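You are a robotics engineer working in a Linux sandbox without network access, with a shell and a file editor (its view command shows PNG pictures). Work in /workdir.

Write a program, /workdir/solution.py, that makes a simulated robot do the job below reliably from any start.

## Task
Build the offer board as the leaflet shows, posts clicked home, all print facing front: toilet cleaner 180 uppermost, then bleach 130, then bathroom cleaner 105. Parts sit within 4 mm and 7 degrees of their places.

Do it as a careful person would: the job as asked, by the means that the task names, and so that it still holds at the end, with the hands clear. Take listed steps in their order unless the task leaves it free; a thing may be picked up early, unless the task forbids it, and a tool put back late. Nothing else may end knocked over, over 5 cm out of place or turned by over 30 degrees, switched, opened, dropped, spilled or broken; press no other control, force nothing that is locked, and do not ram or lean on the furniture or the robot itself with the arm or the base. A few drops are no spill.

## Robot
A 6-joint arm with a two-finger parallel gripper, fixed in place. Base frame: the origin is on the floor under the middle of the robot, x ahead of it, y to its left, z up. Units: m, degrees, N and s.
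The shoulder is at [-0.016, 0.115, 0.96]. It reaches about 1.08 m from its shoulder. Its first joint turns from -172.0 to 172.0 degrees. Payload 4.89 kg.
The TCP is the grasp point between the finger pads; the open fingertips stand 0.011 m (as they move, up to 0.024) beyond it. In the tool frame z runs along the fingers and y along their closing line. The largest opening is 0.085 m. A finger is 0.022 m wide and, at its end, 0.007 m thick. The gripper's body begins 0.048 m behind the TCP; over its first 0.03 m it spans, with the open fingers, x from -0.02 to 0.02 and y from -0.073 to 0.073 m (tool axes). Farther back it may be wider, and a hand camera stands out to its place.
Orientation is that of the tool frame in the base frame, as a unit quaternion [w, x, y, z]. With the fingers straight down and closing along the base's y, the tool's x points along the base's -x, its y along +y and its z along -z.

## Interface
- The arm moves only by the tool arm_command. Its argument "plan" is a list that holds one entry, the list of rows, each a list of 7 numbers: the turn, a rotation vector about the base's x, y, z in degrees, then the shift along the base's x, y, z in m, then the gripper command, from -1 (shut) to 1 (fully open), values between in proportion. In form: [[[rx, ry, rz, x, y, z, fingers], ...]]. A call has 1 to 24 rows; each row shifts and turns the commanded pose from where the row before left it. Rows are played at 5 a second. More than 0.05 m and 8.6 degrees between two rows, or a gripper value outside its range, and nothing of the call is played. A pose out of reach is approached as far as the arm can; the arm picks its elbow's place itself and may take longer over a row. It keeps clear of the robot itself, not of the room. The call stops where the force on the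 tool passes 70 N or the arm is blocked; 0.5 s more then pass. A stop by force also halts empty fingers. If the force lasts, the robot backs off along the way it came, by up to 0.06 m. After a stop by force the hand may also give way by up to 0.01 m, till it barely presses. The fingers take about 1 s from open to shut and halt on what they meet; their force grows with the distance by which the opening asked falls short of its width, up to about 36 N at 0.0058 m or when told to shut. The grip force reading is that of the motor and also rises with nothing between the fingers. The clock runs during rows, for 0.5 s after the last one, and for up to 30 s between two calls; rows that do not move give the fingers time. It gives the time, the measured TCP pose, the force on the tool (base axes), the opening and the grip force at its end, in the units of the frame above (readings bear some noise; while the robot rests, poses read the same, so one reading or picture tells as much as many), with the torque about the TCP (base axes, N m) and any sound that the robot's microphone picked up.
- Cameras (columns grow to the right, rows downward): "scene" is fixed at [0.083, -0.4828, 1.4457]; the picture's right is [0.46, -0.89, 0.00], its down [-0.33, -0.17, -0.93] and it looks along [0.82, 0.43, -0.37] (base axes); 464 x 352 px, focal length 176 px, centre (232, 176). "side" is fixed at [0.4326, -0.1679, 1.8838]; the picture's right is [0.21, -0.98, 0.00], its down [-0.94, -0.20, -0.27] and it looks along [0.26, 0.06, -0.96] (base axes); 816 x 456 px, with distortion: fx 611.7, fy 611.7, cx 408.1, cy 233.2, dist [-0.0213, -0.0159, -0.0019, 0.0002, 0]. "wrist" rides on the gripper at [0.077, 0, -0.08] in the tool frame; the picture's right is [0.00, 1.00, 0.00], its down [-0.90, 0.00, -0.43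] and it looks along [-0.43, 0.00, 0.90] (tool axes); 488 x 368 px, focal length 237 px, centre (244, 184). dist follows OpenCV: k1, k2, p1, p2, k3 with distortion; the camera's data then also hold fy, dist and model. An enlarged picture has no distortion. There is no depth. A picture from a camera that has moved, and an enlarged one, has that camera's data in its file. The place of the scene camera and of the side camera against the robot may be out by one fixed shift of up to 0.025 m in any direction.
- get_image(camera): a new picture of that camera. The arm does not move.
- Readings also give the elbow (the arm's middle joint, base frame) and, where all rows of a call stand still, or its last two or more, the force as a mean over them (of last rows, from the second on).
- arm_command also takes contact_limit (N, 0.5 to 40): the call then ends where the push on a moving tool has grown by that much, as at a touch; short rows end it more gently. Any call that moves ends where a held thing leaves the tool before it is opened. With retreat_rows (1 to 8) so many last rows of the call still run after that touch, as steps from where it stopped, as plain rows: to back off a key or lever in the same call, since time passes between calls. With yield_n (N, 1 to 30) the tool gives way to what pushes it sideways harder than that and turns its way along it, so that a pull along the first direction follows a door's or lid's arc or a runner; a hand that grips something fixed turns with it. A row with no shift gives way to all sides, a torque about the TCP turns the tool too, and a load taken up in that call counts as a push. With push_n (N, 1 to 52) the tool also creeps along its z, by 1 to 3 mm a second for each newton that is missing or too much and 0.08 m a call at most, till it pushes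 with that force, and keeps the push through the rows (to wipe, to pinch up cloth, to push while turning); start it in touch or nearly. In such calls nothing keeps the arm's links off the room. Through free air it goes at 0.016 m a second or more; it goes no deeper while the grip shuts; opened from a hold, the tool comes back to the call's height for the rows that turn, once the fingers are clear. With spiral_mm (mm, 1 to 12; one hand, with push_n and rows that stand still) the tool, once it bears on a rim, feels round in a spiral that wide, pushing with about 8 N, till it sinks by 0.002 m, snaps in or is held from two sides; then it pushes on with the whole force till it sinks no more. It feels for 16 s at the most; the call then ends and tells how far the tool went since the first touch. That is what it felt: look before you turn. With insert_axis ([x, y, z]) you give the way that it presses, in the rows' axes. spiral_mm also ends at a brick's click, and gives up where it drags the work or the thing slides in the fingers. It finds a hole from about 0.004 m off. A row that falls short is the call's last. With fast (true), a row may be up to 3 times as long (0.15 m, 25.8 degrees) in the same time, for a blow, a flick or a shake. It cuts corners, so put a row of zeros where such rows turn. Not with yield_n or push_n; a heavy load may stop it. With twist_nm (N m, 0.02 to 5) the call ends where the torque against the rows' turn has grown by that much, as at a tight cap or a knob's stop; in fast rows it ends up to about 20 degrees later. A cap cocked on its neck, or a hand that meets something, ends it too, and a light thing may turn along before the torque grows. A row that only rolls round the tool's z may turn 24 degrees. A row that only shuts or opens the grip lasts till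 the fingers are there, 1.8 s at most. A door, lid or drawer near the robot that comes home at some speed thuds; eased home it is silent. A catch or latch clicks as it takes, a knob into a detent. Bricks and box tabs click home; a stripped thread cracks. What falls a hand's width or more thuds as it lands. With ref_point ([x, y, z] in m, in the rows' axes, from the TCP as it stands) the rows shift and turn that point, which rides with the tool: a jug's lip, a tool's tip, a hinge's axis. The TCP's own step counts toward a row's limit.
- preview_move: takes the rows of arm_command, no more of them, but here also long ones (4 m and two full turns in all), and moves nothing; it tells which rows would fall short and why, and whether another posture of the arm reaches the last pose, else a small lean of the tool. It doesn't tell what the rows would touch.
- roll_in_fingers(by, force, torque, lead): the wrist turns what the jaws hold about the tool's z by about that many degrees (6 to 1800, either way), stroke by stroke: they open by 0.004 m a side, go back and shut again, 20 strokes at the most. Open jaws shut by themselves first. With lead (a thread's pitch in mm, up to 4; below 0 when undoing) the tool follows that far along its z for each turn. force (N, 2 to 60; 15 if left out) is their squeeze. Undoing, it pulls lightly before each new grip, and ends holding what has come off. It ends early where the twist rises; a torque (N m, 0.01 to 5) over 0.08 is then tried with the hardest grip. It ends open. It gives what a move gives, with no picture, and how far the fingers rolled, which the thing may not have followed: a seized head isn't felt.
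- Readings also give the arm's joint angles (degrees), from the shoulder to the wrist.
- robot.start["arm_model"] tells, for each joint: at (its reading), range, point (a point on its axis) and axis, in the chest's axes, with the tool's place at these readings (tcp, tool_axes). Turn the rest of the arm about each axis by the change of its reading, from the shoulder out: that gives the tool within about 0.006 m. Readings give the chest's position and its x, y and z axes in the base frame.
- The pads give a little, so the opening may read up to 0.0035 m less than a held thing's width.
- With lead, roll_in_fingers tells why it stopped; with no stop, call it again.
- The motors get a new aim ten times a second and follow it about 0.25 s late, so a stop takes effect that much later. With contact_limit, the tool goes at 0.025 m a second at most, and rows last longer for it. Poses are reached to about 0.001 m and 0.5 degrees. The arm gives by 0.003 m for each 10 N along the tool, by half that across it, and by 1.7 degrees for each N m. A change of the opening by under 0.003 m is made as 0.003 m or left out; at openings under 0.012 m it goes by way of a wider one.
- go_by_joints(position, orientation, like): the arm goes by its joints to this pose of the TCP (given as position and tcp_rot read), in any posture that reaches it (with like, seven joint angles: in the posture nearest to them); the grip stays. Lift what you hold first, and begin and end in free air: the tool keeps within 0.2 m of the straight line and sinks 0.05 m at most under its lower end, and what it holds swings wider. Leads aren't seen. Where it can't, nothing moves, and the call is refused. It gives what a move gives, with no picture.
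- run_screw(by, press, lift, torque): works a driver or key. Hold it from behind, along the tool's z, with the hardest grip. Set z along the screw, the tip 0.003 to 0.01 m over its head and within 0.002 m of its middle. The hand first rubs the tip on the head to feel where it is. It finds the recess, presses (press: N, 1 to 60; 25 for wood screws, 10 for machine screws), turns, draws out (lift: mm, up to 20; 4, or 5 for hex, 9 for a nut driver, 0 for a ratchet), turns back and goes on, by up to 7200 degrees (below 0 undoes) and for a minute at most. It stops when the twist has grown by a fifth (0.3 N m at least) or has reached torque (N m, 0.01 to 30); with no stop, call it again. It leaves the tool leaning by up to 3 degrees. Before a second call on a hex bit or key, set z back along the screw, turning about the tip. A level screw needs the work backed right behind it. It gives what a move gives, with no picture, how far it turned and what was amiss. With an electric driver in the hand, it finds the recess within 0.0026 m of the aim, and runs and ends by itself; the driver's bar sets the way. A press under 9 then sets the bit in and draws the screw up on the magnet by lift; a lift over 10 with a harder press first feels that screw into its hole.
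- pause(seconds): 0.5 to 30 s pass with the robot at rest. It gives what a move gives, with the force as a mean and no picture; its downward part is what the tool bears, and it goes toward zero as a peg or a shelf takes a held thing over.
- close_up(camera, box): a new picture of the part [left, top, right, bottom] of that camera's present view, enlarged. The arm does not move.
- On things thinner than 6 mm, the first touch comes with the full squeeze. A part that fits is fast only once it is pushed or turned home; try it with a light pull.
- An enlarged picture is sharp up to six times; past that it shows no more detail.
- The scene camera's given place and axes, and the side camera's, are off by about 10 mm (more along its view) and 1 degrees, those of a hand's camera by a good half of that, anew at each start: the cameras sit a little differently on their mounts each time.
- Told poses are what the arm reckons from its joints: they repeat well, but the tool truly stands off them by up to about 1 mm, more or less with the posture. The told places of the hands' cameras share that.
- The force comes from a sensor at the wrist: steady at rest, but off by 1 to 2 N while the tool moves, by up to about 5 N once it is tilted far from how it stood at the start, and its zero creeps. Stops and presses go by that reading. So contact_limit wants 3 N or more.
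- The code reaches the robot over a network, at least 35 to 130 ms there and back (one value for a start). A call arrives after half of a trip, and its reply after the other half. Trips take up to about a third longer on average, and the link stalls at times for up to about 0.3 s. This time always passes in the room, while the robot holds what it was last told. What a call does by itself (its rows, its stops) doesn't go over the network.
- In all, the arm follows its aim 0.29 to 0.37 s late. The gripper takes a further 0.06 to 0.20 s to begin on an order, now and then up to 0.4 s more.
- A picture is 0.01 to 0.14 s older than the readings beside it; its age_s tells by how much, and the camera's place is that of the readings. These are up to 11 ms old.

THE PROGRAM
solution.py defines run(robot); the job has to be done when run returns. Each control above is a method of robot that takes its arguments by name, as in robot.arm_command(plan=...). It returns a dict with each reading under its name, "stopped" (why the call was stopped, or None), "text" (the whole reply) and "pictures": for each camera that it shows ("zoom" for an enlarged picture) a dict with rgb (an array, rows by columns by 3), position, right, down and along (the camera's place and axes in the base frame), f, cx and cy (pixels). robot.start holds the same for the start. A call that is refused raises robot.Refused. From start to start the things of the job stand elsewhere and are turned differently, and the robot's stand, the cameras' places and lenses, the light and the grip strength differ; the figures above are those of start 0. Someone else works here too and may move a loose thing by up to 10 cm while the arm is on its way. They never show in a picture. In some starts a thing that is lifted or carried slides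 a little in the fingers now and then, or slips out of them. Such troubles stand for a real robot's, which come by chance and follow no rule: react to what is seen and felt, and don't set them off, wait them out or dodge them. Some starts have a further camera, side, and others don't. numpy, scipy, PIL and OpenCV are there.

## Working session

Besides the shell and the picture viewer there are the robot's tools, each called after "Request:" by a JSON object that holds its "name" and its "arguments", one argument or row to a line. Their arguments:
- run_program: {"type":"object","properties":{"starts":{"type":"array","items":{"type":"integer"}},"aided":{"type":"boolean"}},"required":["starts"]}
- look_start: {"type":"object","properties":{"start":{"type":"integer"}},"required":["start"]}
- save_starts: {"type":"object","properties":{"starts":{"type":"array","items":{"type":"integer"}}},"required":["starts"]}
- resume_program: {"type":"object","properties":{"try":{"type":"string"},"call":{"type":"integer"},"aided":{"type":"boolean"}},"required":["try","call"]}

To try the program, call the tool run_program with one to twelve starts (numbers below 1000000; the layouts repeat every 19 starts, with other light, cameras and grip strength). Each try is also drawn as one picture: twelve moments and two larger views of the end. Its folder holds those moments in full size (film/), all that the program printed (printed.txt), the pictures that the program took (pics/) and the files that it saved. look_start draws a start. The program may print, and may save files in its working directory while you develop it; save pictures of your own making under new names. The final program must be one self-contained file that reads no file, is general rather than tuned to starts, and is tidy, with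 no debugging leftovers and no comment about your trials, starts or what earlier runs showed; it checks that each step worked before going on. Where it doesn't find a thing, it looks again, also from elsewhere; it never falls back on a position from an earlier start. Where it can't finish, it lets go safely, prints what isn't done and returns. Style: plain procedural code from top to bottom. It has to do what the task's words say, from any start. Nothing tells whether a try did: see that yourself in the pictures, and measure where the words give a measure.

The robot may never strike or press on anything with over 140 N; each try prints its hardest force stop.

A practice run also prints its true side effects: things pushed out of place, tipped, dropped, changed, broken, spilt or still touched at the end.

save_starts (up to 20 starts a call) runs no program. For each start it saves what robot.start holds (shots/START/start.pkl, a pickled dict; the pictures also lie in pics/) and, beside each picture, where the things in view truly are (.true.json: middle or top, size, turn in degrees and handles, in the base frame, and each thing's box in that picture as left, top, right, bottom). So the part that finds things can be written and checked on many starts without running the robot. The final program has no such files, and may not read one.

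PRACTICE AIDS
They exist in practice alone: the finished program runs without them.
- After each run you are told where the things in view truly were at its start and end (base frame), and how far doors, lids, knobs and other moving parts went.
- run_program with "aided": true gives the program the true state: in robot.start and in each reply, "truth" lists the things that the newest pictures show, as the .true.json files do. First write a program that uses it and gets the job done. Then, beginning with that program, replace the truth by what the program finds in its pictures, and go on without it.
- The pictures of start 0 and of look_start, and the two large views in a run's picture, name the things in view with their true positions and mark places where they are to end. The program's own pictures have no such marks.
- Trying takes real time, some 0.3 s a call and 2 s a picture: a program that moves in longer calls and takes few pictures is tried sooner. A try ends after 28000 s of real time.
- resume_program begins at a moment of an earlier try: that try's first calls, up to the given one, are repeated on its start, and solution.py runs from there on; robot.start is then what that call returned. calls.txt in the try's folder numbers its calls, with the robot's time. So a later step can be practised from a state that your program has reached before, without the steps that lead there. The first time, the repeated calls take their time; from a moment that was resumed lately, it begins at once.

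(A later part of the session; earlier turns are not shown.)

```bash
cd /workdir && cat src/10_head* src/20_shapes* src/25_world*
```

```text
"""Builds the offer board of the leaflet: posts, three priced panels, header, caps and star.

Every part is found and measured with the wrist camera, by fitting its known shape to the
pictures. Poses are 4 x 4 matrices. A part's own axes are those it has in the finished board
(x to the back, y to the left, z up), with the origin in the middle of its lower edge.
"""
from functools import cache
from itertools import groupby, product
from types import SimpleNamespace

import cv2
import numpy as np
from scipy.ndimage import gaussian_filter1d, map_coordinates
from scipy.optimize import least_squares
from scipy.spatial.transform import Rotation

job = SimpleNamespace(random=np.random.default_rng(0))


class Setback(Exception):
    """A step did not work; the text says why."""


# ---------------------------------------------------------------- poses and boxes

def shift(x=0.0, y=0.0, z=0.0):
    pose = np.eye(4)
    pose[:3, 3] = x, y, z
    return pose


def turn(x=0.0, y=0.0, z=0.0):
    """The pose of a rotation vector in degrees."""
    pose = np.eye(4)
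    pose[:3, :3] = Rotation.from_rotvec([x, y, z], degrees=True).as_matrix()
    return pose


def inverse(pose):
    return np.linalg.inv(pose)


def apply(pose, points):
    return np.asarray(points) @ pose[:3, :3].T + pose[:3, 3]


def turn_between(a, b):
    """The rotation vector (degrees, base axes) that takes pose a to pose b."""
    return Rotation.from_matrix(b[:3, :3] @ a[:3, :3].T).as_rotvec(degrees=True)


def distance(a, b):
    return float(np.linalg.norm(a[:3, 3] - b[:3, 3]))


def angle(a, b):
    return float(np.linalg.norm(turn_between(a, b)))


def nudged(pose, step):
    """The pose moved in its own axes by three shifts (m) and three turns (rad)."""
    return pose @ shift(*step[:3]) @ turn(*np.degrees(step[3:]))


def box(x0, x1, y0, y1, z0, z1):
    """A set of one box. Each box is a 3 x 5 array: its axes, its middle, its half sizes."""
    low, high = np.array([x0, y0, z0]), np.array([x1, y1, z1])
    return np.c_[np.eye(3), (low + high) / 2, np.abs(high - low) / 2][None]


def joined(*sets):
    return np.concatenate([np.zeros((0, 3, 5)), *sets])


def placed(pose, boxes):
    boxes = boxes.copy()
    boxes[:, :, :4] = pose[:3, :3] @ boxes[:, :, :4]
    boxes[:, :, 3] += pose[:3, 3]
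    return boxes


def corners(boxes):
    signs = np.array([[x, y, z] for x in (-1, 1) for y in (-1, 1) for z in (-1, 1)])
    return np.einsum("nij,nkj->nki", boxes[:, :, :3], signs * boxes[:, None, :, 4]) + boxes[:, None, :, 3]


def gap(first, second, limit=0.03):
    """The least distance between two sets of boxes, up to the limit; below 0 they overlap."""
    reach = [np.einsum("nij,nj->ni", np.abs(s[:, :, :3]), s[:, :, 4]) for s in (first, second)]
    apart = np.abs(first[:, None, :, 3] - second[None, :, :, 3]) - reach[0][:, None] - reach[1][None]
    i, j = np.nonzero(apart.max(2) < limit)
    if not len(i):
        return limit
    a, b = first[i], second[j]
    axes_a, axes_b = a[:, :, :3].transpose(0, 2, 1), b[:, :, :3].transpose(0, 2, 1)
    crossed = np.cross(axes_a[:, :, None], axes_b[:, None]).reshape(-1, 9, 3)
    crossed /= np.maximum(np.linalg.norm(crossed, axis=2, keepdims=True), 1e-6)
    axes = np.concatenate([axes_a, axes_b, crossed], 1)
    free = np.abs(axes @ (a[:, :, 3:4] - b[:, :, 3:4]))
    for s in (a, b):
        free -= np.abs(axes @ s[:, :, :3]) @ s[:, :, 4:]
    free[np.linalg.norm(axes, axis=2) < 0.5] = -1.0
    return min(limit, float(free.max(1).min()))


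def hidden(eye, points, boxes):
    """Which of the points some box hides from the eye."""
    start = np.einsum("nij,ni->nj", boxes[:, :, :3], eye - boxes[:, :, 3])[:, None]
    way = (points - eye) @ boxes[:, :, :3]
    way[np.abs(way) < 1e-9] = 1e-9
    half = np.maximum(boxes[:, None, :, 4] - 0.0002, 0)
    a, b = (-half - start) / way, (half - start) / way
    enter, leave = np.minimum(a, b).max(2), np.maximum(a, b).min(2)
    return ((enter < leave) & (enter < 1) & (leave > 0)).any(0)


# ---------------------------------------------------------------- the kit

def outline(points):
    points = np.array(points, float)
    return np.stack([points, np.roll(points, -1, 0)], 1)


def level_outline(half_x, half_y, z, x=0.0, y=0.0):
    return outline([(x + i * half_x, y + j * half_y, z) for i, j in ((-1, -1), (1, -1), (1, 1), (-1, 1))])


def box_edges(boxes):
    pairs = [(i, i | bit) for i in range(8) for bit in (1, 2, 4) if not i & bit]
    return corners(boxes)[:, pairs].reshape(-1, 2, 3)


def shape(boxes, *edges):
    """Solid boxes, which hide and collide, and the edges that show in pictures."""
    points = corners(boxes).reshape(-1, 3)
    return SimpleNamespace(boxes=boxes, edges=np.concatenate(edges), middle=(points.min(0) + points.max(0)) / 2,
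                           size=np.linalg.norm(np.ptp(points, axis=0)))


OFFERS = [("bathroom cleaner", "orange", "105"), ("bleach", "blue", "130"), ("toilet cleaner", "teal", "180")]
POST_Y = (0.111, -0.111)
POST_LENGTH = 0.2155
SOCKET_DEPTH = 0.015
PANEL_HEIGHT = 0.05
SLOT_X, SLOT_Y = -0.0206, (-0.002, -0.036, -0.070)
LEDGE_TOP, SLOT_FLOOR = 0.010, 0.003
HEADER_TOP, STAR_DEPTH = 0.053, 0.012
CAP_DEPTH = 0.01


def base_shape():
    """The base, with its origin on top, midway between the sockets."""
    slab = box(-0.05, 0.04, -0.14, 0.14, -0.0195, 0)
    stripe = outline([(-0.0502, 0.1355 * i, z) for i, z in ((-1, -0.0037), (1, -0.0037), (1, -0.0167), (-1, -0.0167))])
    return shape(slab, box_edges(slab), stripe, *[level_outline(0.0093, 0.0133, 0, y=y) for y in POST_Y])


def post_shape():
    bar = box(-0.008, 0.008, -0.012, 0.012, 0, POST_LENGTH)
    grooves = box_edges(box(-0.0023, 0.0023, -0.012, 0.012, 0.02, POST_LENGTH - 0.005))
    return shape(bar, [e for e in box_edges(bar) if e[:, 2].min() < 0.1],
                 [e for e in grooves if e[0, 2] != e[1, 2]], level_outline(0.0028, 0.0011, POST_LENGTH),
                 *[level_outline(0.00165, 0.012, POST_LENGTH, x=x) for x in (-0.00635, 0.00635)])


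def panel_shape():
    boxes = joined(box(-0.002, 0.002, -0.1075, 0.1075, 0, PANEL_HEIGHT),
                   box(-0.028, -0.002, -0.092, 0.092, 0, LEDGE_TOP))
    return shape(boxes, box_edges(boxes), *[level_outline(0.0035, 0.0147, LEDGE_TOP, SLOT_X, y) for y in SLOT_Y])


def header_shape():
    boxes = joined(box(-0.002, 0.002, -0.1075, 0.1075, 0, 0.04), box(-0.007, 0.007, -0.016, 0.016, 0.039, HEADER_TOP))
    return shape(boxes, box_edges(boxes), level_outline(0.0035, 0.0095, HEADER_TOP))


def tile_shape():
    plate = box(-0.002, 0.002, -0.013, 0.013, 0, 0.04)
    return shape(plate, box_edges(plate))


def cap_shape():
    block = box(-0.012, 0.012, -0.016, 0.016, 0, 0.016)
    return shape(block, box_edges(block), level_outline(0.0095, 0.0135, 0))


def star_shape():
    square = box(-0.002, 0.002, -0.0208, 0.0208, -0.0208, 0.0208)
    boxes = joined(*[placed(shift(z=0.044) @ turn(x=a), square) for a in (15, 45, 75)],
                   box(-0.002, 0.002, -0.008, 0.008, 0, 0.03))
    rim = [((0.024 if k % 2 else 0.03) * np.sin(k * np.pi / 12),
            0.044 + (0.024 if k % 2 else 0.03) * np.cos(k * np.pi / 12)) for k in range(-10, 11)]
    rim += [(0.008, 0.0205), (0.008, 0.0), (-0.008, 0.0), (-0.008, 0.0205)]
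    return shape(boxes, *[outline([(x, y, z) for y, z in rim]) for x in (-0.002, 0.002)],
                 [[(-0.002, y, z), (0.002, y, z)] for y, z in rim])


SHAPES = {"base": base_shape(), "post": post_shape(), "panel": panel_shape(), "header": header_shape(),
          "tile": tile_shape(), "cap": cap_shape(), "star": star_shape()}
# The turns that lay each kind on a side, and those that leave its outline the same.
SIX_SIDES = [turn(), turn(y=90), turn(y=-90), turn(x=90), turn(x=-90), turn(x=180)]
RESTS = {"base": [turn()], "post": [turn(), turn(y=90), turn(x=90)], "panel": [turn(), turn(y=90), turn(y=-123)],
         "header": [turn(), turn(y=83), turn(y=97)], "tile": [turn(), turn(y=90), turn(x=90)],
         "cap": [turn(), turn(y=90), turn(x=90)], "star": [turn(), turn(y=90)]}
LOOKALIKES = {"post": [turn(x=180)], "cap": [turn(x=180)], "header": [turn(z=180)], "star": [turn(z=180)],
              "tile": [turn(x=180), turn(y=180), turn(z=180)], "panel": [], "base": []}
# The printed field on the front of a part: half its width, its lower and its upper end.
PRINT_FIELDS = {"tile": (0.0115, 0.01, 0.038), "header": (0.08, 0.012, 0.032), "star": (0.019, 0.036, 0.052)}
DIGITS = dict(zip("01234578", np.array([[[dot == "#" for dot in cell] for cell in row.split()] for row in """
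    ...####... ...####... ...####... ...####... .....###.. .#######.. .########. ...####...
    ..######.. ...####... ..######.. ..######.. ....####.. .#######.. .########. ..######..
    .###..###. ....###... .###..###. ..##..###. ....####.. .###...... ......##.. .###..###.
    .##....##. ....###... ..#...###. ......###. ...#####.. .###...... ......##.. .###..###.
    .##....##. ....###... ......###. .....###.. ..###.##.. .#######.. .....###.. ..######..
    .##....##. ....###... .....###.. ....####.. ..##..##.. .########. .....##... ..######..
    .##....##. ....###... .....###.. ....####.. .###..##.. .###..###. ....###... .###..###.
    .##....##. ....###... ....###... ......###. ####.####. ......###. ....##.... .###..###.
    .###..###. ....###... ..####.... ..#...###. #########. ..#...###. ...###.... .###..###.
    .########. ....###... .######... .###..###. .########. .########. ...###.... .########.
    ..######.. ....###... .########. ..######.. ......##.. ..######.. ...##..... ..######..
    ...####... ....###... .########. ...####... ......##.. ...####... ...##..... ...####...
    """.strip().splitlines()], np.float32).transpose(1, 0, 2)))


# ---------------------------------------------------------------- what stands where

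# The table, the tray and its holders, in axes that lie on top of the base as it comes on the tray.
TRAY_TOP, TABLE_TOP = -0.022, -0.031
TABLE = box(-0.237, 0.5, -0.62, 0.62, -0.1, TABLE_TOP)
TRAY = joined(box(-0.2, 0.12, -0.41, 0.41, TABLE_TOP, TRAY_TOP), box(-0.185, -0.049, -0.385, -0.16, TRAY_TOP, -0.013),
              box(-0.162, -0.138, -0.025, 0.025, TRAY_TOP, -0.013), box(0.066, 0.094, 0.17, 0.4, TRAY_TOP, -0.012),
              box(0.035, 0.085, -0.3475, -0.1975, TRAY_TOP, -0.005))
# Room that the arm keeps out of: the cloths and the leaflet behind the tray, and beyond the table's ends.
KEEP_OUT = joined(box(0.17, 0.5, -0.6, 0.6, -0.031, 0.05),
                  placed(shift(0.165, 0, -0.031) @ turn(y=24), box(0, 0.2, -0.56, -0.07, 0, 0.31)),
                  box(-0.237, 0.5, -0.9, -0.66, -0.1, 1), box(-0.237, 0.5, 0.72, 0.9, -0.1, 0.3))
HOLDERS = {"post": [shift(0.06, y, -0.02) for y in (-0.225, -0.32)],
           "tile": [shift(x, y, -0.02) for x in (-0.165, -0.117, -0.069) for y in (-0.185, -0.243, -0.301, -0.359)],
           "header": [shift(0.08, 0.285, -0.02)], "star": [shift(-0.15, 0, -0.02)], "panel": [], "cap": []}
HOLDER_DEPTHS = {"post": 0.015, "tile": 0.007, "header": 0.008, "star": 0.007}


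def new_part(name, kind, colour, parent=None, seat=None, entry=0.0, digit=None):
    """A part ends at its seat in the parent's axes, which lies by entry under where it first touches."""
    part = SimpleNamespace(name=name, kind=kind, colour=colour, shape=SHAPES[kind], parent=parent, seat=seat,
                           entry=entry, digit=digit, pose=None, last_seen=None, sure=False, home=False,
                           clicked=False)
    job.parts.append(part)
    return part


def list_parts():
    """The base, the parts in the order of the leaflet, and the spare figures."""
    job.parts = []
    base = job.base = new_part("base", "base", "dark")
    posts = [new_part(f"{side} post", "post", "grey", base, shift(0, y, -SOCKET_DEPTH), SOCKET_DEPTH)
             for side, y in zip(("left", "right"), POST_Y)]
    post_top = POST_LENGTH - SOCKET_DEPTH
    for row, (name, colour, price) in enumerate(OFFERS):
        level = row * PANEL_HEIGHT
        panel = new_part(f"{name} panel", "panel", colour, base, shift(z=level), post_top - level)
        for digit, y in zip(price, SLOT_Y):
            new_part(f"figure {digit} for the {name}", "tile", "white", panel, shift(SLOT_X, y, SLOT_FLOOR),
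                     LEDGE_TOP - SLOT_FLOOR, digit)
    level = len(OFFERS) * PANEL_HEIGHT
    header = new_part("header", "header", "yellow", base, shift(z=level), post_top - level)
    for post in posts:
        new_part(f"cap of the {post.name}", "cap", "dark", post, shift(z=POST_LENGTH - CAP_DEPTH), CAP_DEPTH)
    new_part("star", "star", "red", header, shift(z=HEADER_TOP - STAR_DEPTH), STAR_DEPTH)
    for digit in DIGITS:
        if not any(digit in price for _, _, price in OFFERS):
            new_part(f"spare figure {digit}", "tile", "white", digit=digit)


def move_part(part, pose):
    """Corrects the pose of a part, and that of all that is built onto it."""
    for child in job.parts:
        if child.parent is part and child.home:
            move_part(child, pose @ inverse(part.pose) @ child.pose)
    part.pose = pose


def lose(part, pose):
    part.pose, part.last_seen, part.sure, part.home = None, middle_of(part, pose), False, False


def ancestors(part):
    return [part.parent, *ancestors(part.parent)] if part.parent else []


def goal_of(part):
    parent = part.parent
    return (parent.pose if parent.home else goal_of(parent)) @ part.seat


def middle_of(part, pose):
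    return apply(pose, part.shape.middle)


def points_of(part, pose):
    return corners(placed(pose, part.shape.boxes)).reshape(-1, 3)


def known_parts(*but):
    """All parts that have been found, but for these and the one in the hand."""
    return [part for part in job.parts if part.pose is not None and not any(part is p for p in (job.held, *but))]


def part_boxes(*but):
    return joined(*[placed(part.pose, part.shape.boxes) for part in known_parts(*but)])


def floors():
    """The level things on which a part can lie."""
    base = [] if job.base.pose is None else [placed(job.base.pose, job.base.shape.boxes)]
    return joined(placed(job.tray, TABLE), placed(job.tray, TRAY), *base)


def solids(*but):
    return joined(placed(job.tray, joined(TABLE, TRAY)), part_boxes(*but))


def obstacles(*but):
    return joined(solids(*but), placed(job.tray, joined(KEEP_OUT, job.unexplored)))


def level_at(points):
    """The height of the floor under each point."""
    level = np.full(points.shape[:-1], floors()[0, 2, 3] + TABLE[0, 2, 4])
    for floor in floors():
        over = np.all(np.abs((points - floor[:, 3]) @ floor[:, :2]) < floor[:2, 4], -1)
        level = np.where(over, np.maximum(level, floor[2, 3] + floor[2, 4]), level)
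    return level
```

```bash
cd /workdir && cat src/30_arm* src/35_route*
```

```text
# ---------------------------------------------------------------- the arm and the hand

SHOULDER = np.array([0.06, 0.0, 0.96])
UPPER_ARM, FOREARM, WRIST_SIDE, WRIST_LINK, WRIST_TO_TCP = 0.425, 0.392, 0.134, 0.1, 0.242
JOINT_LOW = np.radians([-100, -45, 10, -20, 25, -170])
JOINT_HIGH = np.radians([100, 100, 155, 262, 155, 170])
FULL_OPENING = 0.085
UP = np.array([0.0, 0.0, 1.0])
DOWNWARD = turn(y=180)


def joints_for(tool):
    """The joint angles (rad, elbow up) that give this tool pose, or None if it is out of reach."""
    wrist = tool[:3, 3] - WRIST_TO_TCP * tool[:3, 2] - SHOULDER
    radius = np.hypot(wrist[0], wrist[1])
    if radius < 0.2:
        return None
    pan = np.arctan2(wrist[1], wrist[0]) - np.arcsin(WRIST_SIDE / radius)
    ahead, left = np.array([np.cos(pan), np.sin(pan), 0]), np.array([-np.sin(pan), np.cos(pan), 0])
    forward, sideways, upward = tool[:3, 2] @ ahead, tool[:3, 2] @ left, tool[2, 2]
    slope = np.arctan2(-forward, -upward)
    link = np.cos(slope) * ahead - np.sin(slope) * UP
    out, high = (wrist - WRIST_LINK * link) @ ahead, (wrist - WRIST_LINK * link)[2]
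    bend = (out ** 2 + high ** 2 - UPPER_ARM ** 2 - FOREARM ** 2) / (2 * UPPER_ARM * FOREARM)
    if abs(bend) > 1:
        return None
    elbow = np.arccos(bend)
    lift = np.arctan2(out, high) - np.arctan2(FOREARM * np.sin(elbow), UPPER_ARM + FOREARM * bend)
    roll = np.arctan2(tool[:3, 1] @ link, -tool[:3, 0] @ link)
    joints = np.array([pan, lift, elbow, lift + elbow - slope, np.arccos(sideways), roll])
    return joints if np.all(joints > JOINT_LOW) and np.all(joints < JOINT_HIGH) else None


def arm_frames(joints):
    """Frames at the elbow, at the forearm's end and at the wrist's middle, and the tool's pose."""
    pan, lift, elbow, wrist, swing, roll = np.degrees(joints)
    at_elbow = shift(*SHOULDER) @ turn(z=pan) @ turn(y=lift) @ shift(z=UPPER_ARM) @ turn(y=elbow)
    at_end = at_elbow @ shift(z=FOREARM) @ turn(y=-wrist)
    at_wrist = at_end @ shift(WRIST_LINK, WRIST_SIDE) @ turn(x=90 - swing)
    return at_elbow, at_end, at_wrist, at_wrist @ shift(z=-WRIST_TO_TCP) @ DOWNWARD @ turn(z=roll)


def fingertip(opening):
    """How far the fingertips stand beyond the TCP."""
    return np.sqrt(0.057 ** 2 - (opening / 2 - 0.0057) ** 2) - 0.033


def hand_boxes(opening):
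    """Fingers, linkage, body and camera of the hand in the tool frame; the two pads come first."""
    half, tip = opening / 2, fingertip(opening)
    links = [(0.011, 0.007, 0.038, 0.0), (0.008, 0.0132, 0.04, 0.007), (0.017, 0.017, 0.056, 0.036),
             (0.012, 0.032, 0.056, 0.040)]
    fingers = [box(-x, x, side * half, side * (half + y), tip - back, tip - front)
               for x, y, back, front in links for side in (-1, 1)]
    wide = 0.052 + half * 0.52
    return joined(*fingers, box(-0.02, 0.02, -wide, wide, -0.06, tip - 0.056),
                  box(-0.02, 0.02, -0.069, 0.069, -0.108, -0.052),
                  box(-0.04, 0.04, -0.021, 0.021, -0.2, -0.088), box(-0.021, 0.021, -0.04, 0.04, -0.2, -0.088),
                  box(-0.032, 0.032, -0.032, 0.032, -0.2, -0.088), box(-0.048, 0, -0.01, 0.01, -0.19, -0.17),
                  box(-0.064, -0.03, -0.02, 0.02, -0.135, -0.078),
                  box(0.062, 0.103, -0.019, 0.019, -0.128, -0.081), box(0.03, 0.07, -0.01, 0.01, -0.142, -0.11))


STAND = box(-0.2, 0.19, -0.15, 0.15, 0, 1.0)
FOREARM_BOX = box(-0.04, 0.04, -0.033, 0.047, 0.0, FOREARM)
WRIST_BOXES = box(-0.042, 0.042, -0.055, 0.18, -0.042, 0.042), box(-0.11, 0.042, -0.042, 0.042, -0.06, 0.06)


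def robot_boxes(tool, hand):
    """The boxes of the hand and of the outer arm at a tool pose, or None if it is out of reach."""
    joints = joints_for(tool)
    if joints is None:
        return None
    at_elbow, at_end, at_wrist, _ = arm_frames(joints)
    hand, forearm = placed(tool, hand), placed(at_elbow, FOREARM_BOX)
    wrist = joined(placed(at_end, WRIST_BOXES[0]), placed(at_wrist, WRIST_BOXES[1]))
    if joints[3] > np.pi and min(gap(hand, forearm), gap(joined(forearm, wrist), STAND)) < 0.008:
        return None
    return joined(hand, forearm, wrist)


def clearance(tools, hand, obstacles):
    """The least gap between the robot and the obstacles over these tool poses; -1 if out of reach."""
    sets = [robot_boxes(tool, hand) for tool in tools]
    return -1.0 if any(s is None for s in sets) else gap(joined(*sets), obstacles)


# ---------------------------------------------------------------- moving

def note(reply):
    """Keeps the readings of a reply."""
    w, x, y, z = reply["tcp_rot"]
    job.tool = shift(*reply["position"])
    job.tool[:3, :3] = Rotation.from_quat([x, y, z, w]).as_matrix()
    job.force = np.array(reply.get("mean force", reply["force"]))
    job.opening = reply["grip_width"]
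    job.clicked |= any(word in reply["text"].partition("heard:")[2] for word in ("snap", "click"))
    if job.held and job.opening < 0.4 * job.move.grip.width:
        part, job.held, job.aim = job.held, None, job.tool
        lose(part, job.tool @ job.in_hand)
        raise Setback("it slipped out of the fingers")


def play(tools, rest=0, **options):
    """Moves the commanded pose through these tool poses, a row each. False if it was stopped."""
    fingers = float(np.clip(2 * job.asked_opening / FULL_OPENING - 1, -1, 1))
    tools = [job.aim, *tools]
    tools += [tools[-1]] * rest
    for first in range(0, len(tools) - 1, 24):
        batch = tools[first:first + 25]
        rows = [[*turn_between(a, b).tolist(), *(b[:3, 3] - a[:3, 3]).tolist(), fingers]
                for a, b in zip(batch, batch[1:])]
        reply = job.robot.arm_command(plan=[rows], **options)
        note(reply)
        if reply["stopped"] or "out of reach" in reply["text"]:
            job.aim = job.tool
            if "on the row's line" in reply["text"]:
                way = [pose for a, b in zip(batch, batch[1:]) for pose in line(a, b, 0.0002)]
                job.aim = min(way, key=lambda pose: distance(pose, job.tool))
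            return False
        job.aim = batch[-1]
    return True


def line(a, b, step=0.02):
    """Tool poses on the straight way from a (left out) to b."""
    count = int(np.ceil(max(distance(a, b) / step, angle(a, b) / min(7.0, step * 500), 1) - 1e-6))
    rotation, poses = turn_between(a, b), []
    for share in np.arange(1, count + 1) / count:
        pose = turn(*rotation * share) @ a
        pose[:3, 3] = a[:3, 3] + share * (b[:3, 3] - a[:3, 3])
        poses.append(pose)
    return poses


def swing(a, b):
    """Tool poses from a (left out) to b with the joints turning evenly, starting and ending gently."""
    start, end = joints_for(a), joints_for(b)
    if start is None or end is None:
        return None
    count = int(max(distance(a, b) / 0.03, angle(a, b) / 5.5)) + 2
    while True:
        shares = np.linspace(0, 1, count + 1)[1:]
        shares -= 0.6 * np.sin(2 * np.pi * shares) / (2 * np.pi)
        poses = [arm_frames(start + share * (end - start))[3] for share in shares]
        if all(distance(p, q) < 0.048 and angle(p, q) < 8.4 for p, q in zip([a] + poses, poses)):
            return poses
        count += 1 + count // 8


def set_fingers(opening):
    job.asked_opening = opening
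    play([], rest=3)


def lifted(tool, height):
    """The tool pose raised, and drawn back toward the robot if reach demands it."""
    inward = np.r_[SHOULDER[:2] - tool[:2, 3], 0]
    for back in np.arange(0, 0.2, 0.02):
        pose = shift(*(inward / np.linalg.norm(inward) * back + height * UP)) @ tool
        if joints_for(pose) is not None:
            return pose
    return tool


def in_lane(tool, lane):
    """The tool pose drawn forward to a lane that runs along the front of the board."""
    behind = apply(inverse(job.tray), tool[:3, 3])[0] - lane
    return shift(*-max(behind, 0) * job.tray[:3, 0]) @ tool


def room_along(stops, hand, things, step):
    """The least gap to the things on straight ways between these tool poses."""
    return clearance([pose for a, b in zip(stops, stops[1:]) for pose in line(a, b, step)], hand, things)


def room_needed(end, hand, things):
    """The gap to keep next to an end of a way: little less than there is at that end."""
    return np.clip(clearance([end], hand, things) - 0.001, 0.002, 0.012)


def arch(start, goal, hand, things):
    """Tool poses on the lowest way clear of the things: up, across and down. None if there is none."""
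    tight = [room_needed(end, hand, things) for end in (start, goal)]
    for (roomy, least), level in product(((0.029, 0.018), (0.012, 0.01)), np.arange(0.0, 0.42, 0.02)):
        top = min(start[2, 3], goal[2, 3]) + level
        first, last = [lifted(end, max(top - end[2, 3], 0)) for end in (start, goal)]
        if (clearance([first, last], hand, things) < least
                or room_along([start, first], hand, things, 0.005) < tight[0]
                or room_along([last, goal], hand, things, 0.005) < tight[1]):
            continue
        for lane in (1.0, -0.11, -0.15) if job.held else (1.0,):
            stops = [first, in_lane(first, lane), in_lane(last, lane), last]
            legs = [[b] if np.allclose(a, b) else swing(a, b) for a, b in zip(stops, stops[1:])]
            if None in legs:
                continue
            across = sum(legs, [])
            midway = [pose for pose in across if min(distance(pose, first), distance(pose, last)) > 0.06]
            if clearance(midway, hand, things) >= roomy and room_along(across, hand, things, 0.015) >= least - 0.002:
                return line(start, first, 0.025) + across + line(last, goal, 0.025)
    return None


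def edged_out(stops, hand, things):
    """The stops with one more: the best of some random short steps toward more room and height."""
    end, normal = stops[-1], job.random.normal
    steps = [shift(*normal(0, 0.02, 3)) @ end @ turn(*normal(0, 4, 3)) for _ in range(50)]
    steps.sort(key=lambda step: -clearance([step], hand, things) - 0.3 * step[2, 3])
    tight = room_needed(end, hand, things)
    return stops + [next((step for step in steps if room_along([end, step], hand, things, 0.004) >= tight), end)]


def route(start, goal, hand, things):
    """Tool poses from start to goal, edging out of tight spots at either end. None if there is no way."""
    out, into = [start], [goal]
    for _ in range(12 if joints_for(goal) is not None else 0):
        path = arch(out[-1], into[-1], hand, things)
        if path is not None:
            first, last = ([pose for a, b in zip(stops, stops[1:]) for pose in line(a, b)] for stops in (out, into[::-1]))
            return first + path + last
        out, into = edged_out(out, hand, things), edged_out(into, hand, things)
    return None


def carried_boxes():
    """The hand and what it holds, the latter also as low as it may slide."""
    hand = joined(hand_boxes(job.opening), hand_boxes(job.asked_opening)[:9])
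    if job.held is None:
        return hand
    sunk = shift(*job.tool[2, :3] * -0.012) @ job.in_hand
    return joined(hand, placed(job.in_hand, job.held.shape.boxes), placed(sunk, job.held.shape.boxes))


def travel(goal):
    """Takes the hand through free air to the goal, feeling its way where it passes near things."""
    hand, things = carried_boxes(), obstacles()
    path = route(job.aim, goal, hand, things)
    if path is None:
        raise Setback("there is no free way for the arm")
    near = [clearance([pose], hand, things) < 0.016 for pose in [job.aim] + path]
    steps = [(near[k] or near[k + 1], pose) for k, pose in enumerate(path)]
    for guarded, group in groupby(steps, key=lambda step: step[0]):
        if not play([pose for _, pose in group], rest=1, **({"contact_limit": 10} if guarded else {})):
            raise Setback("the arm was stopped on its way")
    if distance(job.aim, job.tool) > 0.0025 or angle(job.aim, job.tool) > 1:
        job.aim = job.tool
        feel_to(goal, 10)


def feel_to(goal, limit):
    """A straight move that must meet nothing before its end."""
    if not play(line(job.aim, goal, 0.005), rest=1, contact_limit=limit) and distance(job.tool, goal) > 0.003:
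        raise Setback("the hand met something")


def drawn_back(tool, by):
    """The tool pose clear of a part that was let go: straight up if the fingers point down."""
    steep = tool[2, 2] < -0.8 and abs(tool[2, 1]) < 0.3
    return shift(z=by) @ tool if steep else tool @ shift(z=-by)


def get_clear(least):
    """Lifts what is held, or draws the empty hand back, at least so far and on into free air."""
    hand, things = carried_boxes(), obstacles()
    ends = [shift(z=by) @ job.aim if job.held else drawn_back(job.aim, by) for by in np.arange(least, 0.27, 0.01)]
    feel_to(next((end for end in ends if clearance([end], hand, things) > 0.005), ends[0]), 25)


def viewpoint(target, yaw, slope, span, offset=12):
    """The tool pose whose camera sees the target from this far, along this heading and slope."""
    eye = apply(shift(*target) @ turn(z=yaw) @ turn(y=-slope), span * UP)
    axes = turn(z=yaw) @ turn(y=offset - slope) @ DOWNWARD
    return shift(*(eye - apply(axes, job.mount[:3, 3]))) @ axes
```

```bash
cd /workdir && cat src/40_fit* src/45_cal* src/55_survey*
```

```text
# ---------------------------------------------------------------- pictures and fitting shapes to them

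def camera_pose(picture):
    pose = shift(*picture["position"])
    pose[:3, :3] = Rotation.from_matrix(np.c_[picture["right"], picture["down"], picture["along"]]).as_matrix()
    return pose


def as_view(picture):
    """A wrist picture with the tool pose and the finger opening at which it was taken."""
    rgb = np.asarray(picture["rgb"])
    tool = camera_pose(picture) @ inverse(job.told_mount)
    tool[:3, 3] = job.tool[:3, 3]
    return SimpleNamespace(rgb=rgb, image=np.sqrt(rgb.astype(np.float32) * 255), f=picture["f"], tool=tool,
                           centre=np.array([picture["cx"] - 0.5, picture["cy"] - 0.5]), opening=job.opening)


def project(view, points, mount=None):
    """Pixels and depths of points."""
    local = apply(inverse(view.tool @ (job.mount if mount is None else mount)), points)
    return view.centre + view.f * local[..., :2] / np.maximum(local[..., 2:], 0.01), local[..., 2]


def eye_of(view):
    return (view.tool @ job.mount)[:3, 3]


def on_level(view, pixels, z):
    """Where the rays of these pixels meet a level plane."""
    flat = (np.asarray(pixels) - view.centre) / view.f
    rays = np.concatenate([flat, np.ones_like(flat[..., :1])], -1) @ (view.tool @ job.mount)[:3, :3].T
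    return eye_of(view) + rays * (z - eye_of(view)[2]) / np.minimum(rays[..., 2:], -0.01)


def in_picture(view, pixels, border=0):
    return np.all((pixels >= border) & (pixels <= np.array(view.rgb.shape[1::-1]) - 1 - border), -1)


def snap(points=None, margin=0.01):
    """A wrist picture, enlarged to the part of it that holds the points."""
    height, width = job.lens.rgb.shape[:2]
    size = np.array([width, height], float)
    low, span = np.zeros(2), size
    if points is not None:
        job.lens.tool = job.tool
        pixels, depths = project(job.lens, np.reshape(points, (-1, 3)))
        pad = job.lens.f * margin / np.maximum(depths, 0.05)[:, None]
        first, last = np.clip((pixels - pad).min(0), 0, size), np.clip((pixels + pad).max(0), 0, size)
        span = size * np.clip(((last - first) / size).max(), 1 / 6, 1)
        low = np.clip((first + last - span) / 2, 0, size - span)
    reply = job.robot.close_up(camera="wrist", box=[*low.tolist(), *(low + span).tolist()])
    return as_view(reply["pictures"]["zoom"])


def edge_points(model, pose, view, blockers):
    """Points (in the part's axes) on the edges that show, their picture normals and their weights."""
    depth = max(project(view, apply(pose, model.middle))[1], 0.08)
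    ways = model.edges[:, 1] - model.edges[:, 0]
    counts = np.clip(np.linalg.norm(ways, axis=1) * view.f / depth / 7, 3, 150).astype(int)
    edge = np.repeat(np.arange(len(counts)), counts)
    shares = np.concatenate([(np.arange(n) + 1) / (n + 1) for n in counts])
    points = model.edges[edge, 0] + shares[:, None] * ways[edge]
    world = apply(pose, points)
    pixels, depths = project(view, world)
    along = project(view, apply(pose, points + 1e-3 * ways[edge]))[0] - pixels
    length = np.linalg.norm(along, axis=1)
    keep = np.nonzero(in_picture(view, pixels, 5) & (depths > 0.03) & (length > 0.005))[0]
    solids = joined(placed(pose, model.boxes), blockers, placed(view.tool, hand_boxes(view.opening)[:-2]))
    keep = keep[~hidden(eye_of(view), world[keep], solids)]
    keep = keep[::1 + len(keep) // 450]
    normals = along[keep, ::-1] * (-1, 1) / length[keep, None]
    per_edge = np.bincount(edge[keep], minlength=len(counts))[edge[keep]]
    return points[keep], normals, per_edge ** -0.5


def colour_steps(view, pixels, normals, reach):
    """The offsets (px) and strengths (0 to 1) of the clearest colour steps along each normal."""
    offsets = np.arange(-reach - 3, reach + 4, dtype=np.float32)
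    tangents = normals[:, ::-1] * (1, -1)
    profile = 0
    for side in (-2, -1, 0, 1, 2):
        grid = ((pixels + side * tangents)[:, None] + offsets[:, None] * normals[:, None]).astype(np.float32)
        profile = profile + cv2.remap(view.image, grid, None, cv2.INTER_LINEAR, borderMode=cv2.BORDER_REPLICATE) / 5
    slope = np.linalg.norm(gaussian_filter1d(profile, 0.9, axis=1, order=1), axis=2)
    noise = max(np.percentile(slope, 25), 0.25)
    before, here, after = slope[:, 2:-4], slope[:, 3:-3], slope[:, 4:-2]
    peaks = np.where((here > before) & (here >= after), np.maximum(here - 2.5 * noise, 0), 0)
    places = offsets[3:-3] + 0.5 * (before - after) / np.minimum(before - 2 * here + after, -1e-6)
    best = np.argsort(-peaks, axis=1)[:, :7]
    peaks = np.take_along_axis(peaks, best, 1)
    return np.take_along_axis(places, best, 1), peaks / (peaks + 2.5 * noise + 0.5)


def fit_shape(model, pose, views, doubt, blockers=joined(), pivot=None):
    """Moves a shape till its edges lie on the colour steps of the views.

    doubt holds the expected errors of the pose: three shifts (mm) and three turns (degrees) about
    the pivot frame, by default level at the part's middle. The result has the pose, the share of
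    the shown edges that found a step (support) and the matches for each view.
    """
    pivot = shift(*apply(pose, model.middle)) if pivot is None else pivot
    sigma = np.r_[np.array(doubt[:3]) / 1000, np.radians(doubt[3:])]
    held_at = inverse(pivot) @ pose
    random, state = np.random.default_rng(0), np.zeros(6)
    result = SimpleNamespace(pose=pose, support=0.0, weight=0.0, evidence=0.0, matches=[])
    for breadth, tries in ((1.0, 400), (0.3, 60), (0.05, 1)):
        pose = nudged(pivot, state * sigma) @ held_at
        rows, sampled = [], []
        for view in views:
            points, normals, weights = edge_points(model, pose, view, blockers)
            if len(points) < 3:
                continue
            pixels, depths = project(view, apply(pose, points))
            moved = [apply(nudged(pivot, (state + 0.01 * e) * sigma) @ held_at, points) for e in np.eye(6)]
            slopes = ((project(view, np.array(moved))[0] - pixels) * normals).sum(2).T / 0.01
            spread = np.linalg.norm(slopes, axis=1) * breadth
            reach = int(np.clip(2.5 * np.percentile(spread, 90) + 4, 6, 60))
            blur = np.maximum(0.8, (0.00015 if len(views) > 1 else 0.00005) * view.f / depths)
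            rows.append((slopes, weights, blur, spread, *colour_steps(view, pixels, normals, reach)))
            sampled.append((view, points, pixels, normals))
        if not rows:
            return result
        slopes, weights, blur, spread, places, strengths = map(np.concatenate, zip(*rows))
        steps = random.normal(size=(tries, 6)) * breadth * np.linspace(0, 1.3, tries)[:, None]
        for k, loose in enumerate((0.3, 0.2, 0.12, 0.07, 0.04, 0.02, 0.01, 0, 0, 0)):
            width = blur + loose * spread
            misses = places - (steps @ slopes.T)[:, :, None]
            fits = strengths * np.exp(-0.5 * (misses / width[:, None]) ** 2)
            nearest = fits.argmax(2)[:, :, None]
            fits, misses = np.take_along_axis(fits, nearest, 2)[..., 0], np.take_along_axis(misses, nearest, 2)[..., 0]
            scores = fits @ weights - 0.5 * ((state + steps) ** 2).sum(1)
            order = np.argsort(-scores)[:max(1, len(steps) * 2 // 3) if k > 1 else None]
            steps, fits, misses = steps[order], fits[order], misses[order]
            pull = (fits * weights / width ** 2)[:, :, None] * slopes
            normal = pull.transpose(0, 2, 1) @ slopes + np.eye(6)
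            steps = steps + np.linalg.solve(normal, ((pull * misses[:, :, None]).sum(1) - state - steps)[..., None])[..., 0]
        state = state + steps[0]
    result.pose = nudged(pivot, state * sigma) @ held_at
    result.support, result.weight = float(fits[0] @ weights / weights.sum()), float(weights.sum())
    result.evidence = (result.support - 0.3) * result.weight
    found = misses[0] + slopes @ steps[0]
    for view, points, pixels, normals in sampled:
        count = len(points)
        good = fits[0, :count] > 0.3
        result.matches.append((view, points[good], (pixels + found[:count, None] * normals)[good], normals[good]))
        found, fits = found[count:], fits[:, count:]
    return result


def best_fit(model, seeds, views, doubt, blockers=joined()):
    """The best of the fits from several first guesses, fitted once more."""
    best = max((fit_shape(model, seed, views, doubt, blockers) for seed in seeds), key=lambda fit: fit.evidence)
    return fit_shape(model, best.pose, views, np.minimum(doubt, 2), blockers)


def calibrate(base, views):
    """Finds the base's pose and the camera's true seat on the hand from views on all sides."""
    told, start, state = job.told_mount, levelled(base), np.zeros(12)
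    sigma = np.array([0.05] * 3 + [0.0001, 0.0001, 0.1] + [0.006] * 3 + [0.012] * 3)
    for doubt in ((8, 8, 8, 1, 1, 2), (2, 2, 2, 0.3, 0.3, 0.5), (0.7, 0.7, 0.7, 0.2, 0.2, 0.2)):
        fits = [fit_shape(SHAPES["base"], base, [view], doubt) for view in views]
        matches = [match for fit in fits for match in fit.matches]

        def misses(state):
            pose, mount = nudged(start, state[:6]), nudged(told, state[6:])
            return np.concatenate([state / sigma] + [
                ((project(view, apply(pose, points), mount)[0] - pixels) * normals).sum(1)
                for view, points, pixels, normals in matches])

        state = least_squares(misses, state, loss="soft_l1", x_scale=sigma).x
        base, job.mount = nudged(start, state[:6]), nudged(told, state[6:])
    return base, float(np.median([fit.support for fit in fits]))


# ---------------------------------------------------------------- surveying the table

# Views of the tray: the x and y of the point looked at, the heading, the slope and the distance.
SWEEP = [(-0.06, 0.29, 0, 10, 0.46), (-0.08, 0.29, 0, 36, 0.42), (-0.08, 0, 0, 36, 0.42), (-0.06, 0, 0, 10, 0.46),
         (-0.06, -0.29, 0, 10, 0.46), (-0.08, -0.27, 0, 36, 0.42)]
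CROSS_SWEEP = [(-0.04, -0.4, -70, 25, 0.42), (0, -0.15, -80, 20, 0.45), (0.04, 0.1, -80, 20, 0.45),
               (0.04, -0.1, 80, 20, 0.45), (0, 0.15, 80, 20, 0.45), (-0.04, 0.4, 70, 25, 0.42),
               (-0.1, 0.42, 0, 20, 0.4), (-0.12, 0, 0, 20, 0.4), (-0.1, -0.42, 0, 20, 0.4)]
AROUND_BASE = [(0, 85, 15, 0.37), (0.111, 85, 12, 0.22), (-0.111, 0, 20, 0.22), (-0.111, -85, 12, 0.22),
               (0.111, -85, 12, 0.22), (0, -85, 15, 0.37)]
TRAY_SHAPE = shape(joined(TRAY, SHAPES["base"].boxes), box_edges(TRAY[:2]), SHAPES["base"].edges)


def fit_tray(view):
    """The best fit of the tray to the largest patch of wood in a view, or None."""
    red, blue, _ = colour_logs(view)
    warm = (red - blue > np.median(red - blue) + 0.3).astype(np.uint8)
    warm = cv2.morphologyEx(cv2.morphologyEx(warm, cv2.MORPH_CLOSE, np.ones((5, 5))), cv2.MORPH_OPEN, np.ones((9, 9)))
    count, labels, stats, _ = cv2.connectedComponentsWithStats(warm)
    if count < 2:
        return None
    wood = labels == 1 + stats[1:, cv2.CC_STAT_AREA].argmax()
    job.cast = np.array([np.median(red[wood]), np.median(blue[wood])]) - WOOD
    seeds = []
    for level in np.arange(0.62, 0.92, 0.03):
        patch = on_level(view, np.argwhere(wood)[:, ::-1], level)[:, :2]
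        (x, y), _, heading = cv2.minAreaRect(patch.astype(np.float32))
        seeds.append(shift(x, y, level) @ turn(z=(heading + 45) % 90 - 45) @ shift(0.04, 0, -TRAY_TOP))
    first = best_fit(TRAY_SHAPE, seeds, [view], (20, 25, 20, 0.5, 0.5, 3))
    return best_fit(TRAY_SHAPE, [first.pose @ shift(y=y) for y in np.arange(-7, 8) * 0.03], [view], (10, 20, 10, 0.5, 0.5, 1))


def levelled(pose):
    return shift(*pose[:3, 3]) @ turn(z=np.degrees(np.arctan2(-pose[0, 1], pose[1, 1])))


def find_tray():
    """Looks for the tray from high above: ahead first, then to the sides and farther out."""
    for pan, out in ((0, 0.42), (30, 0.42), (-30, 0.42), (0, 0.55)):
        travel(turn(z=pan) @ shift(out, 0, 1.25) @ turn(y=-15) @ DOWNWARD)
        fit = fit_tray(snap())
        if fit and fit.support > 0.42:
            trace("tray", fit.pose, fit.support)
            job.tray = levelled(fit.pose)
            return
    raise Setback("the tray is not in sight")


def go_to_view(target, yaw, slope, span):
    """Takes the camera to a view of the target, a steeper or farther one if need be. False if there is none."""
    job.asked_opening = FULL_OPENING
    hand, things = carried_boxes(), obstacles()
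    for far, tilt, offset in product((span, span + 0.1), (slope, 0.6 * slope), (min(slope, 20), 8, -6)):
        tool = viewpoint(target, yaw, tilt, far, offset)
        if clearance([tool], hand, things) > 0.025 and route(job.aim, tool, hand, things):
            travel(tool)
            return True
    return False


def sweep(stations, of_base=None):
    """Wide views of the tray and its surroundings. Enlarged ones of the base are added to of_base."""
    wide = []
    for x, y, yaw, slope, span in stations:
        if go_to_view(apply(job.tray, (x, y, 0)), yaw, slope, span):
            wide.append(snap(corners(placed(job.tray, box(-0.27, 0.16, y - 0.2, y + 0.2, -0.03, 0.02)))))
            if y < 0 and slope > 30:
                wide.append(snap(corners(placed(job.tray, TRAY[1:2])), 0.04))
            if of_base is not None:
                of_base.append(snap(points_of(job.base, job.tray), 0.02))
    return wide


def measure_base(views):
    """Looks at the base from all round, which also tells how the camera sits on the hand."""
    job.base.pose = best_fit(job.base.shape, [job.tray], views, (6, 6, 6, 0.5, 0.5, 1)).pose
    for y, yaw, slope, span in AROUND_BASE:
        target = apply(job.base.pose, (0, y, 0))
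        if go_to_view(target, yaw, slope, span):
            views.append(snap(target, 0.06) if y else snap(points_of(job.base, job.base.pose), 0.015))
    job.base.pose, support = calibrate(job.base.pose, views)
    trace("base", job.base.pose, inverse(job.told_mount) @ job.mount, support, len(views))
    if support < 0.45:
        raise Setback("the base does not show clearly")
    job.base.home = True


def survey():
    """Finds the tray, the base and the parts. Till then, the room that they may take up is avoided."""
    job.tray, job.unexplored = shift(0.8, 0, 0.77), box(-0.5, 0.5, -0.7, 0.7, -0.1, 0.2)
    find_tray()
    job.unexplored = joined(box(-0.26, 0.15, -0.55, 0.55, 0, 0.06), box(0.03, 0.09, -0.35, -0.2, 0, 0.21))
    of_base = []
    wide = sweep(SWEEP, of_base)
    job.tray = levelled(best_fit(TRAY_SHAPE, [job.tray], wide, (10, 10, 10, 0.5, 0.5, 1)).pose)
    measure_base(of_base)
    job.tray = levelled(fit_shape(TRAY_SHAPE, shift(z=job.base.pose[2, 3] - job.tray[2, 3]) @ job.tray, wide,
                                  (5, 5, 0.3, 0.1, 0.1, 0.5)).pose)
    look_over(wide, job.tray[:3, 3], 1.0)
    for part in job.parts:
        if part.parent and part.pose is None:
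            locate(part)
    job.unexplored = joined()


# ---------------------------------------------------------------- keeping track of the parts

def expected_poses(part):
    known = [] if part.pose is None else [part.pose]
    fitted = [goal_of(part)] if part.parent and part.parent.home and part is job.wanted else []
    return known + free_holders(part) + fitted


def in_plain_sight(part, view):
    points = apply(part.pose, inner_points(part.shape))
    screens = joined(solids(part), placed(view.tool, hand_boxes(view.opening)[:-2]))
    return np.mean(in_picture(view, project(view, points)[0], 10) & ~hidden(eye_of(view), points, screens)) > 0.6


def look_over(views, near, reach):
    """Checks on the loose parts that the views show and looks for the missing ones."""
    kinds = ["post", "star", "tile", "panel", "header", "cap"]
    for part in sorted((p for p in job.parts if not p.home), key=lambda p: (p is not job.wanted, kinds.index(p.kind))):
        if part.pose is not None and sum(in_plain_sight(part, view) for view in views) < 2:
            continue
        pose = find(part, views, near, reach, expected_poses(part), 0.38)
        if pose is not None:
            in_holder = any(distance(pose, seat) < 0.003 and angle(pose, seat) < 8 for seat in free_holders(part))
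            part.pose, part.sure = pose, in_holder and (not part.digit or print_field(part, pose, views) is not None)
        elif part.pose is not None:
            lose(part, part.pose)
        trace("seen", part)


def examine(spot, radius, heading=0.0):
    """Views of a spot from three sides that the board does not block, the first along the heading."""
    views, board = [], part_boxes(job.base, *[part for part in job.parts if not part.home])
    span = max(0.22, 1.9 * radius)
    for yaw, slope in ((0, 33), (70, 30), (-70, 30), (35, 33), (-35, 33), (110, 25), (-110, 25), (0, 5)):
        yaw = (heading + yaw + 180) % 360 - 180
        eye = (viewpoint(spot, yaw, slope, span) @ job.mount)[:3, 3]
        if len(views) < 3 and not hidden(eye, spot[None], board)[0] and go_to_view(spot, yaw, slope, span):
            views.append(snap(corners(placed(shift(*spot), box(-radius, radius, -radius, radius, 0, 0))), 0.01))
    return views


def inspect(part):
    """Measures a part from close by; it counts as lost if it does not show there."""
    middle, front = middle_of(part, part.pose), part.pose[:3, 0]
    heading = np.degrees(np.arctan2(front[1], front[0])) if part.kind in PRINT_FIELDS and abs(front[2]) < 0.7 else 0.0
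    views = examine(middle, part.shape.size / 2 + 0.01, heading)
    pose = find(part, views, middle, 0.02 + part.shape.size / 4, [part.pose], 1.0)
    keep("inspect", part, views)
    if pose is None:
        lose(part, part.pose)
    else:
        part.pose, part.sure = pose, True
    trace("inspected", part)


def locate(part):
    """Finds where a part is: where it was last seen, else round that spot, else all over the table."""
    if part.pose is not None:
        inspect(part)
    for stations in (None, SWEEP, CROSS_SWEEP):
        if part.sure or stations is None and part.last_seen is None:
            continue
        if stations is None:
            near, reach = np.r_[part.last_seen[:2], level_at(part.last_seen) + 0.01], 0.2
            views = examine(near, 0.17)
        else:
            near, reach, views = job.tray[:3, 3], 1.0, sweep(stations)
        keep("search", part, views)
        look_over(views, near, reach)
        for _ in range(3):
            if part.pose is not None and not part.sure:
                inspect(part)
                if not part.sure:
                    job.refuted.append(part.last_seen)
                    part.pose = find(part, views, near, reach, [], 1.0)
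    job.refuted = []
    if not part.sure:
        raise Setback("it is nowhere to be seen")
```

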